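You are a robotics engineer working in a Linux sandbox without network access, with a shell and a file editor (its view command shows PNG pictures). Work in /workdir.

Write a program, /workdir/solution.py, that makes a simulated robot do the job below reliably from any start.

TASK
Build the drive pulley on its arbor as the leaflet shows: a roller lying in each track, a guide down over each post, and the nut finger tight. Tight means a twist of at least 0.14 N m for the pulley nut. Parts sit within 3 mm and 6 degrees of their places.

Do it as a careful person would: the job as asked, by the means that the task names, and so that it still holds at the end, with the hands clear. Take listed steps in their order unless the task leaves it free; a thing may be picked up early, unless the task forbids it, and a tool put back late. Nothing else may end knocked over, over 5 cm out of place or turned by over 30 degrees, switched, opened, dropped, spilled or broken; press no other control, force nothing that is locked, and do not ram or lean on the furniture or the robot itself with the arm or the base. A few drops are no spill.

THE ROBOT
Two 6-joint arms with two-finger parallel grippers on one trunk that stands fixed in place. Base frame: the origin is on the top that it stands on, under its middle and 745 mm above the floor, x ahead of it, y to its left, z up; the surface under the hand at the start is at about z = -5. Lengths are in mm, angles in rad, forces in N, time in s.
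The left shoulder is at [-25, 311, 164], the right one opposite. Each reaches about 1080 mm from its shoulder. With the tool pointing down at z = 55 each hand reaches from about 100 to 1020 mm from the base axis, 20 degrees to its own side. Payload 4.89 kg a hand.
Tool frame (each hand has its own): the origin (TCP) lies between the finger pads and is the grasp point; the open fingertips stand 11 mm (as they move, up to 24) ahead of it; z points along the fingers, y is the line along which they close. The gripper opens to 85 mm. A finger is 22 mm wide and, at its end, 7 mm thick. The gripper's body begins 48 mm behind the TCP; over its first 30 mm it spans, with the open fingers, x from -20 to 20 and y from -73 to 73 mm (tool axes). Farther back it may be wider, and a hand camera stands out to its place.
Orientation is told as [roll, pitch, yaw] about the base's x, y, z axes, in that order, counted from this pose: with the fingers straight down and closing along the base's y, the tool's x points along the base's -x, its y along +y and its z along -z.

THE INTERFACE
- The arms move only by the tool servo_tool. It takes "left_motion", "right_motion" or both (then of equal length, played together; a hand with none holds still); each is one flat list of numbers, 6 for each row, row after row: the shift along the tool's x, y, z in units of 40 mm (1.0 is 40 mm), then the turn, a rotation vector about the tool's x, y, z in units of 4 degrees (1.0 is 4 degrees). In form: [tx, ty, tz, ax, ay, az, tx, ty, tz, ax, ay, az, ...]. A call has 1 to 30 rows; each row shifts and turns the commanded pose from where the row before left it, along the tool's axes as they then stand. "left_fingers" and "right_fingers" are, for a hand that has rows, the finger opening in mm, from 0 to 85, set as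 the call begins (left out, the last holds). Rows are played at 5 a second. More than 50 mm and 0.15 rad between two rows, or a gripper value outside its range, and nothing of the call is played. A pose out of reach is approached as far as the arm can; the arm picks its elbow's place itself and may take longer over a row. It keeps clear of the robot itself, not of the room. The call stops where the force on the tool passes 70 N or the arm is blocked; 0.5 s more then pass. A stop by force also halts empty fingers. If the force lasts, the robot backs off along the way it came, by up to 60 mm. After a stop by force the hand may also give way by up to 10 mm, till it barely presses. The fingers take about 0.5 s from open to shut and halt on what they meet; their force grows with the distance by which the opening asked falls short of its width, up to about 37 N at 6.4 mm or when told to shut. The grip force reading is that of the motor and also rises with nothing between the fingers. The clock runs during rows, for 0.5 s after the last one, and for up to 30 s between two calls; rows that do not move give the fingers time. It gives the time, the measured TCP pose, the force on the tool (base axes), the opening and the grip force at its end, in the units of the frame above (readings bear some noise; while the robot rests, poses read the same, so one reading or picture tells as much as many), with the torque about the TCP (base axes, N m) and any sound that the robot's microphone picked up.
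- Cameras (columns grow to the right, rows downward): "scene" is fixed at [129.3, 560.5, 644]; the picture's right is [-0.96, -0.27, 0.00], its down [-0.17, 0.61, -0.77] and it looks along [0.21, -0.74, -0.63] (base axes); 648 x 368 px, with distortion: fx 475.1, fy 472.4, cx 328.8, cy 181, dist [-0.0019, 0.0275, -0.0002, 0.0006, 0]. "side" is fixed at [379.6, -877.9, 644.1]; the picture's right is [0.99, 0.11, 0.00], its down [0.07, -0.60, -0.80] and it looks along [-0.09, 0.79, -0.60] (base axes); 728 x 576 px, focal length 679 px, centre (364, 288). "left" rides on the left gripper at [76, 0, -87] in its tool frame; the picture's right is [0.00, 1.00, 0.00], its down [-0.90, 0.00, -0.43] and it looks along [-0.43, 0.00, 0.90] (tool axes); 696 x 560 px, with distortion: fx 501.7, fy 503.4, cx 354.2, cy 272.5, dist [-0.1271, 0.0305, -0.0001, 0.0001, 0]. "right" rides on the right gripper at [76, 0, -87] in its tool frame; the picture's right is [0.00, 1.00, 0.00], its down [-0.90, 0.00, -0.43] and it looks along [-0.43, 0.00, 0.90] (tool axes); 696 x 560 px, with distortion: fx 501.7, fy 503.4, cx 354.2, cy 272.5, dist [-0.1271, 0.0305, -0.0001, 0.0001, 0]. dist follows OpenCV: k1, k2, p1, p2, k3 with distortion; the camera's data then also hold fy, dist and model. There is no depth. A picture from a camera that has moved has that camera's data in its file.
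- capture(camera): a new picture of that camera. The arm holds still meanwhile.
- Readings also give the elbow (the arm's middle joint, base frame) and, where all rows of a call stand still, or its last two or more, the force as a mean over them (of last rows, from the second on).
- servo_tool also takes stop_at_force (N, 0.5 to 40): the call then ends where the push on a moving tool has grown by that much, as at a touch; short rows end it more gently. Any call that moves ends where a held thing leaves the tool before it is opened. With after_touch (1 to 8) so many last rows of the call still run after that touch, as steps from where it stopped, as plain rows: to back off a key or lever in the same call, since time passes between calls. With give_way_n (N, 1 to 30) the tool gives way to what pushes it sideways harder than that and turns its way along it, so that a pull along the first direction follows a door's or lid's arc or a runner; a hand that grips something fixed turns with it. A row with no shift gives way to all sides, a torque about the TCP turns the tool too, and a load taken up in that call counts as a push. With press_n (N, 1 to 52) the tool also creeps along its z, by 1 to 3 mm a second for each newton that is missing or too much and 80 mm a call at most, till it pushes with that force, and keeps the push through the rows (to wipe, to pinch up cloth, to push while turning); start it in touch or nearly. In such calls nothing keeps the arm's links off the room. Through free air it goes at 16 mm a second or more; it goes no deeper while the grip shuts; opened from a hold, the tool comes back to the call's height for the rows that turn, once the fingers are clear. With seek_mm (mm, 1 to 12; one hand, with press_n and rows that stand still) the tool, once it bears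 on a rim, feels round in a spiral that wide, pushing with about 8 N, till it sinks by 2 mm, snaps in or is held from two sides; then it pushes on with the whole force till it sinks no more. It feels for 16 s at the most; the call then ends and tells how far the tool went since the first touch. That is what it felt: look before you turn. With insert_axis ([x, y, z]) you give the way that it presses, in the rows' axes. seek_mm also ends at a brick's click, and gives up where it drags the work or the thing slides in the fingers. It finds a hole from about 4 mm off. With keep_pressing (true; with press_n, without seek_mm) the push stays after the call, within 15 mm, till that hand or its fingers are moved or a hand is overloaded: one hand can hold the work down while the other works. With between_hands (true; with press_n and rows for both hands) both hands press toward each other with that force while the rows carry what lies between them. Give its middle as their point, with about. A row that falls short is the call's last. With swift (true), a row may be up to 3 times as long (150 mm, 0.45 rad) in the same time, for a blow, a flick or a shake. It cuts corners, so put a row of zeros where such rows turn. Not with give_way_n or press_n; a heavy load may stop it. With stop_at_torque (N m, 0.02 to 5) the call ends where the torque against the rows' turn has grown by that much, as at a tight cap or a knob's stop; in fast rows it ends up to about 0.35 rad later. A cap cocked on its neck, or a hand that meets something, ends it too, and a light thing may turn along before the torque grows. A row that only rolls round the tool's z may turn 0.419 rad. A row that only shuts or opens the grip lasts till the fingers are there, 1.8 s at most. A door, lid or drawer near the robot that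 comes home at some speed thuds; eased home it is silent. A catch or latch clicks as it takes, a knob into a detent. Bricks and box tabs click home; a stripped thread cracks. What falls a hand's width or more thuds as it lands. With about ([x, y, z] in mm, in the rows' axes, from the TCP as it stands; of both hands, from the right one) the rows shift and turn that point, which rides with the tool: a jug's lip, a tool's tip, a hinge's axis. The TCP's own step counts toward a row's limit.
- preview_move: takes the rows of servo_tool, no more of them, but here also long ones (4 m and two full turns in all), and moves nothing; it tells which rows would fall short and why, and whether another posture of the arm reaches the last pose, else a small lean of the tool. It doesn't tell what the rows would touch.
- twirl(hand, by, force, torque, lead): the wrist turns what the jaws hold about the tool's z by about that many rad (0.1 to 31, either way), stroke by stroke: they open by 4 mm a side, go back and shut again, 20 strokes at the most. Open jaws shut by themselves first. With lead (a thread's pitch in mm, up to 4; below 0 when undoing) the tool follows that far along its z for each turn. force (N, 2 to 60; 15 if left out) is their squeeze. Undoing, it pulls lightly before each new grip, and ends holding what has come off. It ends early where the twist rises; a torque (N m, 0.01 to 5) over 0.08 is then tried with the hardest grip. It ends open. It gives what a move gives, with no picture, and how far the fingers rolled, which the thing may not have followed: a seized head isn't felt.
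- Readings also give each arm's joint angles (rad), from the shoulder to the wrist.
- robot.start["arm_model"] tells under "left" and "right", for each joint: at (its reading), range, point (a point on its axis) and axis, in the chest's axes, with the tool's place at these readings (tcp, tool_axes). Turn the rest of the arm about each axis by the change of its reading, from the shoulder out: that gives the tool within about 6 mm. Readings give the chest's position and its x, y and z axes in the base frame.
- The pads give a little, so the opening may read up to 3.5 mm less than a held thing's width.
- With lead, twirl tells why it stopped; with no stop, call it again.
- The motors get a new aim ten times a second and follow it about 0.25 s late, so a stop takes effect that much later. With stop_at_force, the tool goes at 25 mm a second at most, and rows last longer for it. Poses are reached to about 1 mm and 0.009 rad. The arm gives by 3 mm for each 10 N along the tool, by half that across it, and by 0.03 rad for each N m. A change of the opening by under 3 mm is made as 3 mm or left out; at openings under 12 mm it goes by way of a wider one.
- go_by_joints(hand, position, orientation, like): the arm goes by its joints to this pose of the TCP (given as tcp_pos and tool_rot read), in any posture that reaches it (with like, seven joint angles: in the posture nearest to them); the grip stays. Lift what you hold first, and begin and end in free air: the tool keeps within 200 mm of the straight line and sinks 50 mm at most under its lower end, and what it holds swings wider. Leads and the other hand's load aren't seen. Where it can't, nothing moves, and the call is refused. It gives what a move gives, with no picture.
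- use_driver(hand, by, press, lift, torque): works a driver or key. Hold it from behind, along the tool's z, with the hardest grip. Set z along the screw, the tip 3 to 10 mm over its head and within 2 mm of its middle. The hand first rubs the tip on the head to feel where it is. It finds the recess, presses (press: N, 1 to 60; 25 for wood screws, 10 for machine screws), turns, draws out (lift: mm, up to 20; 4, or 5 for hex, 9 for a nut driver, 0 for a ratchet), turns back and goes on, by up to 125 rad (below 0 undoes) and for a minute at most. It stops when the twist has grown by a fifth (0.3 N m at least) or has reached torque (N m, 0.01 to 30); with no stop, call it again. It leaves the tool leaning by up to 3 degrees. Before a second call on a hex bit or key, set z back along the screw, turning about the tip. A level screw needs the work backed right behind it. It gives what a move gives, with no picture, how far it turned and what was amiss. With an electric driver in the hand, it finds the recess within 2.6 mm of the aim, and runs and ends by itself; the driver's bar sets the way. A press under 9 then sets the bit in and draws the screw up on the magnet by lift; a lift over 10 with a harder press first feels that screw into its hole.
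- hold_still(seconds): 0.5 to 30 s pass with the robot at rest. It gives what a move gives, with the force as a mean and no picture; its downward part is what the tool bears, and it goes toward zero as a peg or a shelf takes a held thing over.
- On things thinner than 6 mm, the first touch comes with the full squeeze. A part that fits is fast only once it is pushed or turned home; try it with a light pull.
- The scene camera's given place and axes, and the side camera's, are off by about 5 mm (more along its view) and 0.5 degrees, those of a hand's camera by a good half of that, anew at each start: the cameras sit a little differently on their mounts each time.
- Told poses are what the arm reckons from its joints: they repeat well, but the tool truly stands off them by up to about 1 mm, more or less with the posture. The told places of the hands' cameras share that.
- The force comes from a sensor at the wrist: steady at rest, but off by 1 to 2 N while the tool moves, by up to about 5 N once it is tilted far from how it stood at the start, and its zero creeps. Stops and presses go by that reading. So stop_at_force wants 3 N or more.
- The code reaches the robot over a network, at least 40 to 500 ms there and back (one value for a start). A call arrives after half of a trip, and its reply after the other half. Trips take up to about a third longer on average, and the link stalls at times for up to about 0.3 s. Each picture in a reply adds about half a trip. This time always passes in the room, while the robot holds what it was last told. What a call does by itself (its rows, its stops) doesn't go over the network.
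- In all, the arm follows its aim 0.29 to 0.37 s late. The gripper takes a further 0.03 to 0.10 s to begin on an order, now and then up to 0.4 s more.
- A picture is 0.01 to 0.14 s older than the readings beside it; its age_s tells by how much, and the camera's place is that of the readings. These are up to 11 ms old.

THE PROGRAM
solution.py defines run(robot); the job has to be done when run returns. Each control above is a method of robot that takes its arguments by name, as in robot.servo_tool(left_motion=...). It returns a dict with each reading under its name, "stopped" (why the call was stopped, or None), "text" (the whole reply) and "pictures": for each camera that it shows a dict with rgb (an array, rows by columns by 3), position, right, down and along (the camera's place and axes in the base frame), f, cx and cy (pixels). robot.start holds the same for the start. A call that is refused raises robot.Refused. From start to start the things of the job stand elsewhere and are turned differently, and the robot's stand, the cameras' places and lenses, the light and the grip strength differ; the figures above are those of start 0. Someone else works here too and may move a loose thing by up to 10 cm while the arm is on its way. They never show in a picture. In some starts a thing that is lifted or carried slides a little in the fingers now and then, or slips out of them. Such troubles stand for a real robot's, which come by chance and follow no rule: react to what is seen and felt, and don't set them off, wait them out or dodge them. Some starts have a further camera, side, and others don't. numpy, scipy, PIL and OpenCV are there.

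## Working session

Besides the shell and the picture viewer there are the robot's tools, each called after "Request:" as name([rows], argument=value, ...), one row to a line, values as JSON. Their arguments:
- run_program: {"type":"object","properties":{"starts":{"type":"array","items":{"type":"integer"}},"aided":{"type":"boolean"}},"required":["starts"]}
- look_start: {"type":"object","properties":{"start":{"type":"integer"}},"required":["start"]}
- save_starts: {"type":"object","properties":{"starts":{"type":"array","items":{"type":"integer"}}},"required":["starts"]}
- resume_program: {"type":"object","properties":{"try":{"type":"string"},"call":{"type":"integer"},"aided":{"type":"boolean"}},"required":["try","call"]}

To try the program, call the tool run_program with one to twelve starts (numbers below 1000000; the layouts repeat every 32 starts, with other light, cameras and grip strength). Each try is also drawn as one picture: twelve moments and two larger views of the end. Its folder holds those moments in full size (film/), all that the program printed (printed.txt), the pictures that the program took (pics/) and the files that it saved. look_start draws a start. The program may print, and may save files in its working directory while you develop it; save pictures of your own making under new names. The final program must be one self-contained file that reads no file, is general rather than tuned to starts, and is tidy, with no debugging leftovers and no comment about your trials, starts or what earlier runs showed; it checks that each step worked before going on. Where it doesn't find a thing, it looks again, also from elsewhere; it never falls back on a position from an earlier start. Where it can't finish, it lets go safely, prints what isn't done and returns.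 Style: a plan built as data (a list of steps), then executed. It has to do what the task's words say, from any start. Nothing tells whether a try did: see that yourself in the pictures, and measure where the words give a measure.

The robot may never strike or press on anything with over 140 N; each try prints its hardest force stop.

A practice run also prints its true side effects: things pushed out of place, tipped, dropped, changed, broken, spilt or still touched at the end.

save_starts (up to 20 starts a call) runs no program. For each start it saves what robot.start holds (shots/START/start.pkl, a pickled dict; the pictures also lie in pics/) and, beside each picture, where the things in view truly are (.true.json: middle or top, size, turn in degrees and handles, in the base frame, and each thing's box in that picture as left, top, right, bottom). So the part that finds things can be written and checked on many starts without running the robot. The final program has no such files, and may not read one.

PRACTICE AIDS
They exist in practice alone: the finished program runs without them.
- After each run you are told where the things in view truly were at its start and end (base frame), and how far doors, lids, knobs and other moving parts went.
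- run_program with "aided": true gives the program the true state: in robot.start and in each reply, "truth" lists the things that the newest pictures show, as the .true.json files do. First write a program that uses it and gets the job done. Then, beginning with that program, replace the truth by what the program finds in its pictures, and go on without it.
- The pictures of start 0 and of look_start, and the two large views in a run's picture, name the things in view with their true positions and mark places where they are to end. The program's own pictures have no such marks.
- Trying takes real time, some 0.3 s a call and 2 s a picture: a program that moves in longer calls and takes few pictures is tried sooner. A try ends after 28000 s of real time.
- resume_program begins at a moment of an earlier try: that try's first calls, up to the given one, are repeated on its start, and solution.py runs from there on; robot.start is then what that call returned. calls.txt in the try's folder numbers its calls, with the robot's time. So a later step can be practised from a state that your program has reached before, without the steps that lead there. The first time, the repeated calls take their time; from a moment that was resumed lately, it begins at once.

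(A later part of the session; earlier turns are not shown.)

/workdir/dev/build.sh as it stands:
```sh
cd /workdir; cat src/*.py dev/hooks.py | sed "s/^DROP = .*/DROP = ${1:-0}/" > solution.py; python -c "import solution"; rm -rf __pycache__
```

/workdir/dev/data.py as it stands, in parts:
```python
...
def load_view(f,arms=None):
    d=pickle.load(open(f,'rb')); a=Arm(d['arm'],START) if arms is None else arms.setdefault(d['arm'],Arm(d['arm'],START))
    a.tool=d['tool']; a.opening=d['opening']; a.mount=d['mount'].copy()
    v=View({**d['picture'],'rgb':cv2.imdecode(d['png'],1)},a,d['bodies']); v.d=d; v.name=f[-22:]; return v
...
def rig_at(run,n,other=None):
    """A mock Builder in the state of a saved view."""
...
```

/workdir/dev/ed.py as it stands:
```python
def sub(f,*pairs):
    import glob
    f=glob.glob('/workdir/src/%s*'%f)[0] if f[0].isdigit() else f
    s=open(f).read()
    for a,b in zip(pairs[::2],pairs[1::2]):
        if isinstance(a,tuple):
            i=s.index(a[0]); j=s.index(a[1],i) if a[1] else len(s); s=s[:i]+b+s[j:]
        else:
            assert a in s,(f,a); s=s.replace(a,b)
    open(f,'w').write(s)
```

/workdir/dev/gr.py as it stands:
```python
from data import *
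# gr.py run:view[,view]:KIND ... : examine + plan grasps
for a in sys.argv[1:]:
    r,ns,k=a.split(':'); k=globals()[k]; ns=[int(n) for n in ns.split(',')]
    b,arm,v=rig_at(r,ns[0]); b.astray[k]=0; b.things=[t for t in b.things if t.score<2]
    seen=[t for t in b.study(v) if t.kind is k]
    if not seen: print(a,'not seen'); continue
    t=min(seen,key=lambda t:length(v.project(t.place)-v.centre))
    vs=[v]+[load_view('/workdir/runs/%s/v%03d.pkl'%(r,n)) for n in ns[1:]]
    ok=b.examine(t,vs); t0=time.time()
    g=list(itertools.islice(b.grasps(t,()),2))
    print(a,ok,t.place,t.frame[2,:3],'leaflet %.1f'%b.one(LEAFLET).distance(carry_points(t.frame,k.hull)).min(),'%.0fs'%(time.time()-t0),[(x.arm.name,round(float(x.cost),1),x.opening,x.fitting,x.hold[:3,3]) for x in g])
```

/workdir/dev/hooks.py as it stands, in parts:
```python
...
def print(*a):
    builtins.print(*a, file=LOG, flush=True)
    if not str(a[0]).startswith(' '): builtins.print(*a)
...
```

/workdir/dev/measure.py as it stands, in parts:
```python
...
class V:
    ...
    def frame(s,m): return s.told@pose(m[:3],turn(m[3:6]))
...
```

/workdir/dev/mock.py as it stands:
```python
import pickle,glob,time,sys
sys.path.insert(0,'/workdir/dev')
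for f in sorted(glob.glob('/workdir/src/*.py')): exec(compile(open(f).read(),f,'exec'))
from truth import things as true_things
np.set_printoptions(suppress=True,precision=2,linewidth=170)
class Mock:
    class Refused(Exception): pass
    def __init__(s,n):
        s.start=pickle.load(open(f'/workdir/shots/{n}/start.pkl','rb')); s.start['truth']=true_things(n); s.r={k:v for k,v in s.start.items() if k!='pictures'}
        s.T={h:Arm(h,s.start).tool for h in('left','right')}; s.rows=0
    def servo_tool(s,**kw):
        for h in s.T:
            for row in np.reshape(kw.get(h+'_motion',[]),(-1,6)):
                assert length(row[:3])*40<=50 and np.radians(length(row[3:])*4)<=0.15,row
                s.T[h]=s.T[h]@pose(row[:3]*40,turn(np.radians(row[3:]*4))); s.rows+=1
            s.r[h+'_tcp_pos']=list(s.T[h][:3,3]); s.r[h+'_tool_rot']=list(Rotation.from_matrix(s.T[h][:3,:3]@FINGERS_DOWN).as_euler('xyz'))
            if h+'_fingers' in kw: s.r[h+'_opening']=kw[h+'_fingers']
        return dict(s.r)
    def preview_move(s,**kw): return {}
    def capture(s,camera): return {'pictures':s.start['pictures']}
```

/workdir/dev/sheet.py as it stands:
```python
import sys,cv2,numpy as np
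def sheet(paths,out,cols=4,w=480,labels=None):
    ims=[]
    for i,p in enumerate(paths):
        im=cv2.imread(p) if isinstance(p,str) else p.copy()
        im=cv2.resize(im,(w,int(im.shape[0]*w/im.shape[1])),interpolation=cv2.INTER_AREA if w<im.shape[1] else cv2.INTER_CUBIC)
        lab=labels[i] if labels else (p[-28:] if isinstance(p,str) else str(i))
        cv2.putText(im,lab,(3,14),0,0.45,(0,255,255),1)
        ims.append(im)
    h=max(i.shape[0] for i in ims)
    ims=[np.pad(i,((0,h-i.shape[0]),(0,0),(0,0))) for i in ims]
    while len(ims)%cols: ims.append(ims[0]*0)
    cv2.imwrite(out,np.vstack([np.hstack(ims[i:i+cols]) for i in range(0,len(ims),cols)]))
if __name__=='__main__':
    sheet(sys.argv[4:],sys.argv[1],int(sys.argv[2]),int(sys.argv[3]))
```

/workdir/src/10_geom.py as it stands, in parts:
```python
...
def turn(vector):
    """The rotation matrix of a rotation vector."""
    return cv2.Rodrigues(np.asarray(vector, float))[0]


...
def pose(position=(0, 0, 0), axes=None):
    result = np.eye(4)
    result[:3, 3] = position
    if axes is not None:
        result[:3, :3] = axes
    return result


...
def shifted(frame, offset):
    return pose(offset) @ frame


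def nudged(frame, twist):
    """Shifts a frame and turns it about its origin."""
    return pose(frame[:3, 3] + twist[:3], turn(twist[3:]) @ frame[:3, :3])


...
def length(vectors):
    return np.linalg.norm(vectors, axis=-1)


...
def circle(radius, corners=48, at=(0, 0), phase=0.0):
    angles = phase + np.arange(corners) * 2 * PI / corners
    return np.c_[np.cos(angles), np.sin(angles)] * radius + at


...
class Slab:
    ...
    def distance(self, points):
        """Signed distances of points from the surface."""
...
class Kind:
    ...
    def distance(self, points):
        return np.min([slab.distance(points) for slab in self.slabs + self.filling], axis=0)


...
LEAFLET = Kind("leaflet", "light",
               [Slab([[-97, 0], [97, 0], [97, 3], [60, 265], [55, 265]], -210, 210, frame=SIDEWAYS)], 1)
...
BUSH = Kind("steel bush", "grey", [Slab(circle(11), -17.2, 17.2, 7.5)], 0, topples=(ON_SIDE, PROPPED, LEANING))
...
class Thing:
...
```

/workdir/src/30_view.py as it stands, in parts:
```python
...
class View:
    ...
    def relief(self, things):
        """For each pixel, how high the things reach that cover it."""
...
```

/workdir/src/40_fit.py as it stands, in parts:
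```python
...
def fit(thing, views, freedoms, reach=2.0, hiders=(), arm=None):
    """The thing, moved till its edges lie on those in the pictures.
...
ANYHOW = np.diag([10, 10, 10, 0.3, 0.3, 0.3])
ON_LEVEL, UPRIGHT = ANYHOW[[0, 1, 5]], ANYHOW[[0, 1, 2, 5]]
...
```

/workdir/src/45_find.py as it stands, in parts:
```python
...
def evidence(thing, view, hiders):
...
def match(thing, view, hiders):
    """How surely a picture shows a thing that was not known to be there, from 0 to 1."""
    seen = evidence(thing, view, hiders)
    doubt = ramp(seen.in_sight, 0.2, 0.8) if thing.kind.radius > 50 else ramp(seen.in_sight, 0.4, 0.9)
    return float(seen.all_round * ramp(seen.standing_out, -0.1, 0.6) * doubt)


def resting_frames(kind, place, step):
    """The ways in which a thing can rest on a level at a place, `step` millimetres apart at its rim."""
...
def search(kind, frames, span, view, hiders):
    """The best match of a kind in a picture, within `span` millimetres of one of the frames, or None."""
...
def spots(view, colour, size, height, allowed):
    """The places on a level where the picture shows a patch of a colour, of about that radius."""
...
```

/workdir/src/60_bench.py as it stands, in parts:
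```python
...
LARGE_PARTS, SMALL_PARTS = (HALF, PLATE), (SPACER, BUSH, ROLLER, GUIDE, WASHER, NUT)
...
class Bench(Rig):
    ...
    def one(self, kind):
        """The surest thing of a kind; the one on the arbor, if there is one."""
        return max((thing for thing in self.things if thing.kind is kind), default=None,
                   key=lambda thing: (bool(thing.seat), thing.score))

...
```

View /tmp/a.png

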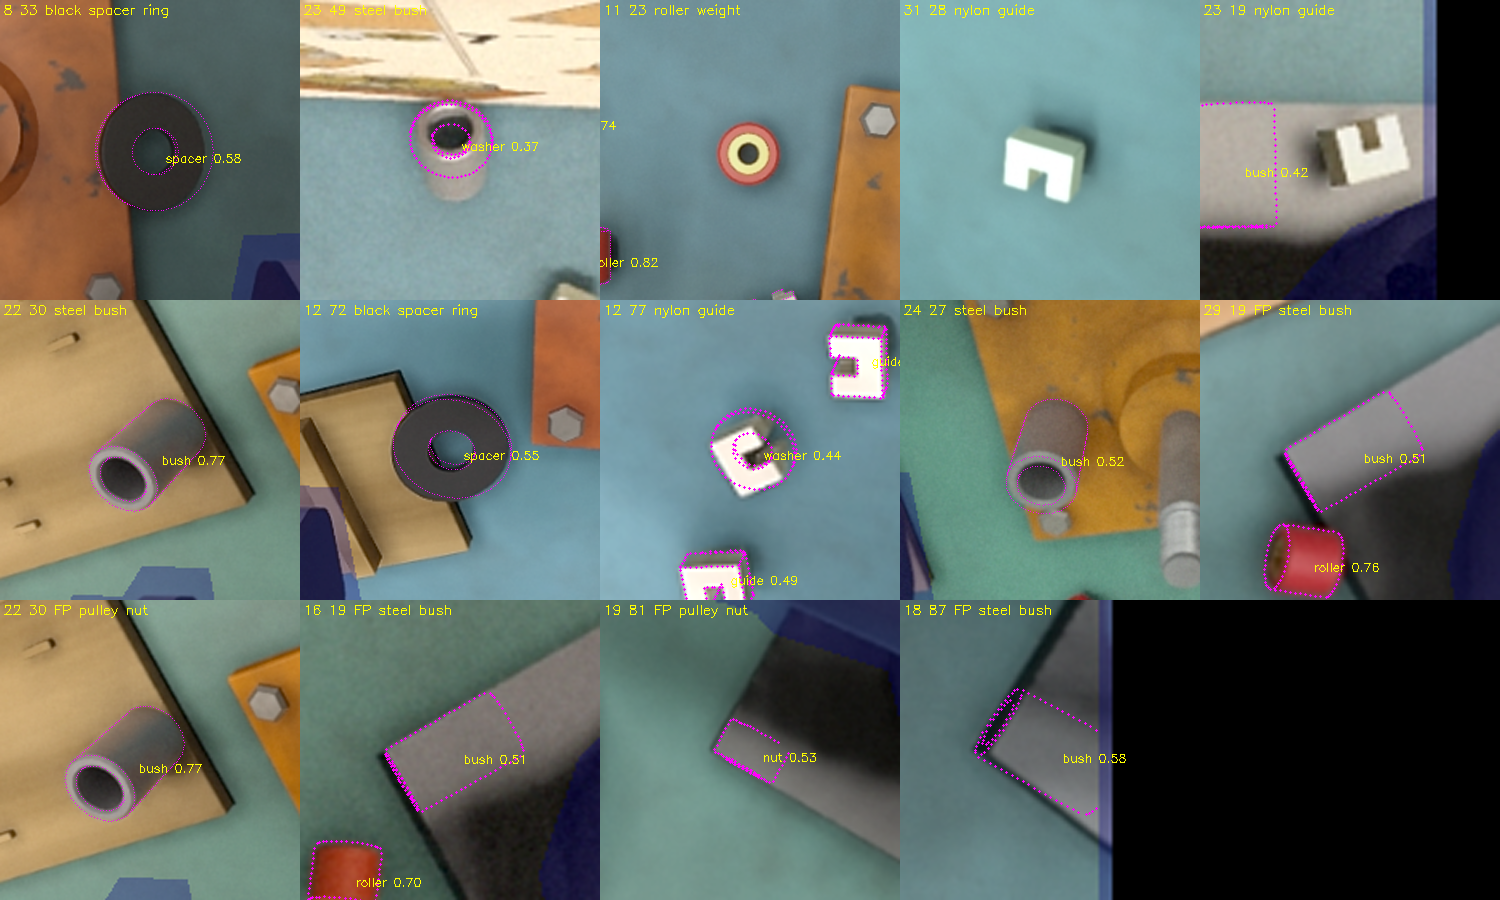

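```bash
cd /workdir/dev; cat > d2.py <<'E'
from data import *
r='027_start23'; b,arm,v=rig_at(r,52)
vs=[load_view('/workdir/runs/%s/v%03d.pkl'%(r,n)) for n in (48,52,53,54)]
for tilt in (.3,.5,.7,.9,1.1):
    t=Thing(BUSH,pose([504,-3,15],turn(Y*tilt)))
    for reach in(4,2,1): t=fit(t,vs,ANYHOW,reach)
    print(tilt,t.place,t.frame[:3,2],t.foot-b.table,[np.array([e.edges,e.all_round,e.standing_out,e.in_sight]) for e in (evidence(t,v,[]) for v in vs)])
for v in vs:
    hid=[x for x in b.things if x.kind not in SMALL_PARTS]
    size = 0.9 * np.sqrt(np.prod(np.sort(np.ptp(BUSH.hull, axis=0))[1:])) / 2
    sp=spots(v,'grey',size,b.table+13,v.open&(v.relief(hid)<b.table+13)); print([s for s in sp if length(s-t.place)<40], t.place)
    for s in sp:
        if length(s-t.place)<40:
            f=search(BUSH,resting_frames(BUSH,np.r_[s[:2],b.table],2.6+BUSH.radius/25),3+.6*BUSH.radius,v,hid); print('  ',f and (f.place,f.frame[:3,2],f.score), b.one(LEAFLET).distance(np.linspace(s, v.eye, 40)).min(), match(t,v,hid))
E
./py d2.py
```

```text
0.3 [502.26  -3.02  18.56] [ 0.43 -0.04  0.9 ] 1.7097156000409082 [array([0.34, 0.11, 0.7 , 1.  ]), array([0.36, 0.29, 0.72, 1.  ]), array([0.08, 0.  , 0.55, 1.  ]), array([0.28, 0.27, 0.75, 1.  ])]
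0.5 [502.95  -3.09  17.85] [ 0.64 -0.05  0.76] 1.0331501501131721 [array([0.53, 0.5 , 0.77, 1.  ]), array([0.4 , 0.42, 0.76, 1.  ]), array([0.32, 0.3 , 0.7 , 1.  ]), array([0.32, 0.32, 0.73, 1.  ])]
0.7 [504.25  -3.06  17.47] [ 0.77 -0.04  0.64] 1.408848683781549 [array([0.64, 0.65, 0.78, 1.  ]), array([0.65, 0.65, 0.78, 1.  ]), array([0.7 , 0.67, 0.75, 1.  ]), array([0.51, 0.51, 0.74, 1.  ])]
0.9 [504.33  -3.04  17.66] [ 0.77 -0.03  0.64] 1.629120676259006 [array([0.62, 0.64, 0.78, 1.  ]), array([0.63, 0.64, 0.78, 1.  ]), array([0.68, 0.65, 0.75, 1.  ]), array([0.52, 0.53, 0.74, 1.  ])]
1.1 [504.56  -3.09  17.3 ] [ 0.8  -0.04  0.59] 1.664152775923824 [array([0.58, 0.61, 0.78, 1.  ]), array([0.63, 0.66, 0.78, 1.  ]), array([0.62, 0.61, 0.75, 1.  ]), array([0.49, 0.5 , 0.74, 1.  ])]
[array([502.05,  -3.06,   9.58])] [504.56  -3.09  17.3 ]
   (array([502.99,  -3.21,  17.51]), array([ 0.65, -0.04,  0.76]), 0.31681887488909555) 20.116069862365723 0.17385945828028124
[array([499.22,  -3.68,   9.58])] [504.56  -3.09  17.3 ]
   (array([502.05,  -1.71,   7.7 ]), array([1.  , 0.03, 0.01]), 0.5291661945978801) 22.19119692993164 0.0
[array([505.77,  -6.2 ,   9.58])] [504.56  -3.09  17.3 ]
   (array([499.52,  -2.9 ,  13.48]), array([ 0.92, -0.15,  0.37]), 0.33492819844377214) 17.162179878234863 0.45287138223648066
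[array([498.41,  -3.73,   9.58])] [504.56  -3.09  17.3 ]
   (array([501.43,  -2.47,   7.7 ]), array([ 1.  , -0.01,  0.  ]), 0.25498154631367437) 22.882905952453612 0.0
```

```bash
cd /workdir/dev; cat > p7.py <<'E'
from ed import sub
sub('45',('''    ray, fits = views[0].eye''','''        for freedoms, reach in (UPRIGHT, 4)'''),'''    ray, fits = views[0].eye - thing.place, []
    doubts = [(rise, (0, 0)) for rise in (0, 7, -7, 14, -14, 21)] + [(0, tilt) for tilt in circle(0.5, 8)]
    for rise, tilt in doubts:
        found = Thing(thing.kind, nudged(thing.frame, np.r_[0, 0, 0, tilt, 0]))
        found.frame = shifted(found.frame, ray * (rise + thing.foot - found.foot) / ray[2])
''','''    near = [thing for thing in hiders if length(thing.place - place) < thing.kind.radius + kind.radius + span + 10]
''','''    near = [thing for thing in hiders if thing.kind is not LEAFLET
            and length(thing.place - place) < thing.kind.radius + kind.radius + span + 10]
''')
sub('10','Y * 1.2, Y * 0.7','Y * 1.2, Y * 0.75')
E
./py p7.py; ./py gr.py 027_start23:52,53:BUSH 027_start23:53,54:BUSH 027_start23:48,54:BUSH 027_start23:54,52:BUSH; sh build.sh 0
```

```text
027_start23:52,53:BUSH True [504.6   -2.92  18.24] [-0.69  0.34  0.64] leaflet 6.2 1s [('left', 14.2, 36, False, array([ 0. ,  0. , 19.4])), ('right', 14.7, 36, False, array([ 0. ,  0. , 19.4]))]
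027_start23:53,54:BUSH True [504.02  -2.97  17.38] [-0.74  0.06  0.67] leaflet 6.9 1s [('left', 14.0, 36, False, array([ 0. ,  0. , 19.4])), ('right', 14.5, 36, False, array([ 0. ,  0. , 19.4]))]
027_start23:48,54:BUSH True [504.13  -3.2   18.23] [-0.75 -0.08  0.65] leaflet 6.2 1s [('left', 14.4, 36, False, array([ 0. ,  0. , 19.4])), ('right', 14.9, 36, False, array([ 0. ,  0. , 19.4]))]
027_start23:54,52:BUSH True [500.05  -2.93  16.49] [-0.83 -0.44  0.34] leaflet 5.7 1s [('left', 19.2, 36, False, array([ 0. ,  0. , 22.4])), ('left', 19.9, 36, False, array([ 0. ,  0. , 19.4]))]
```

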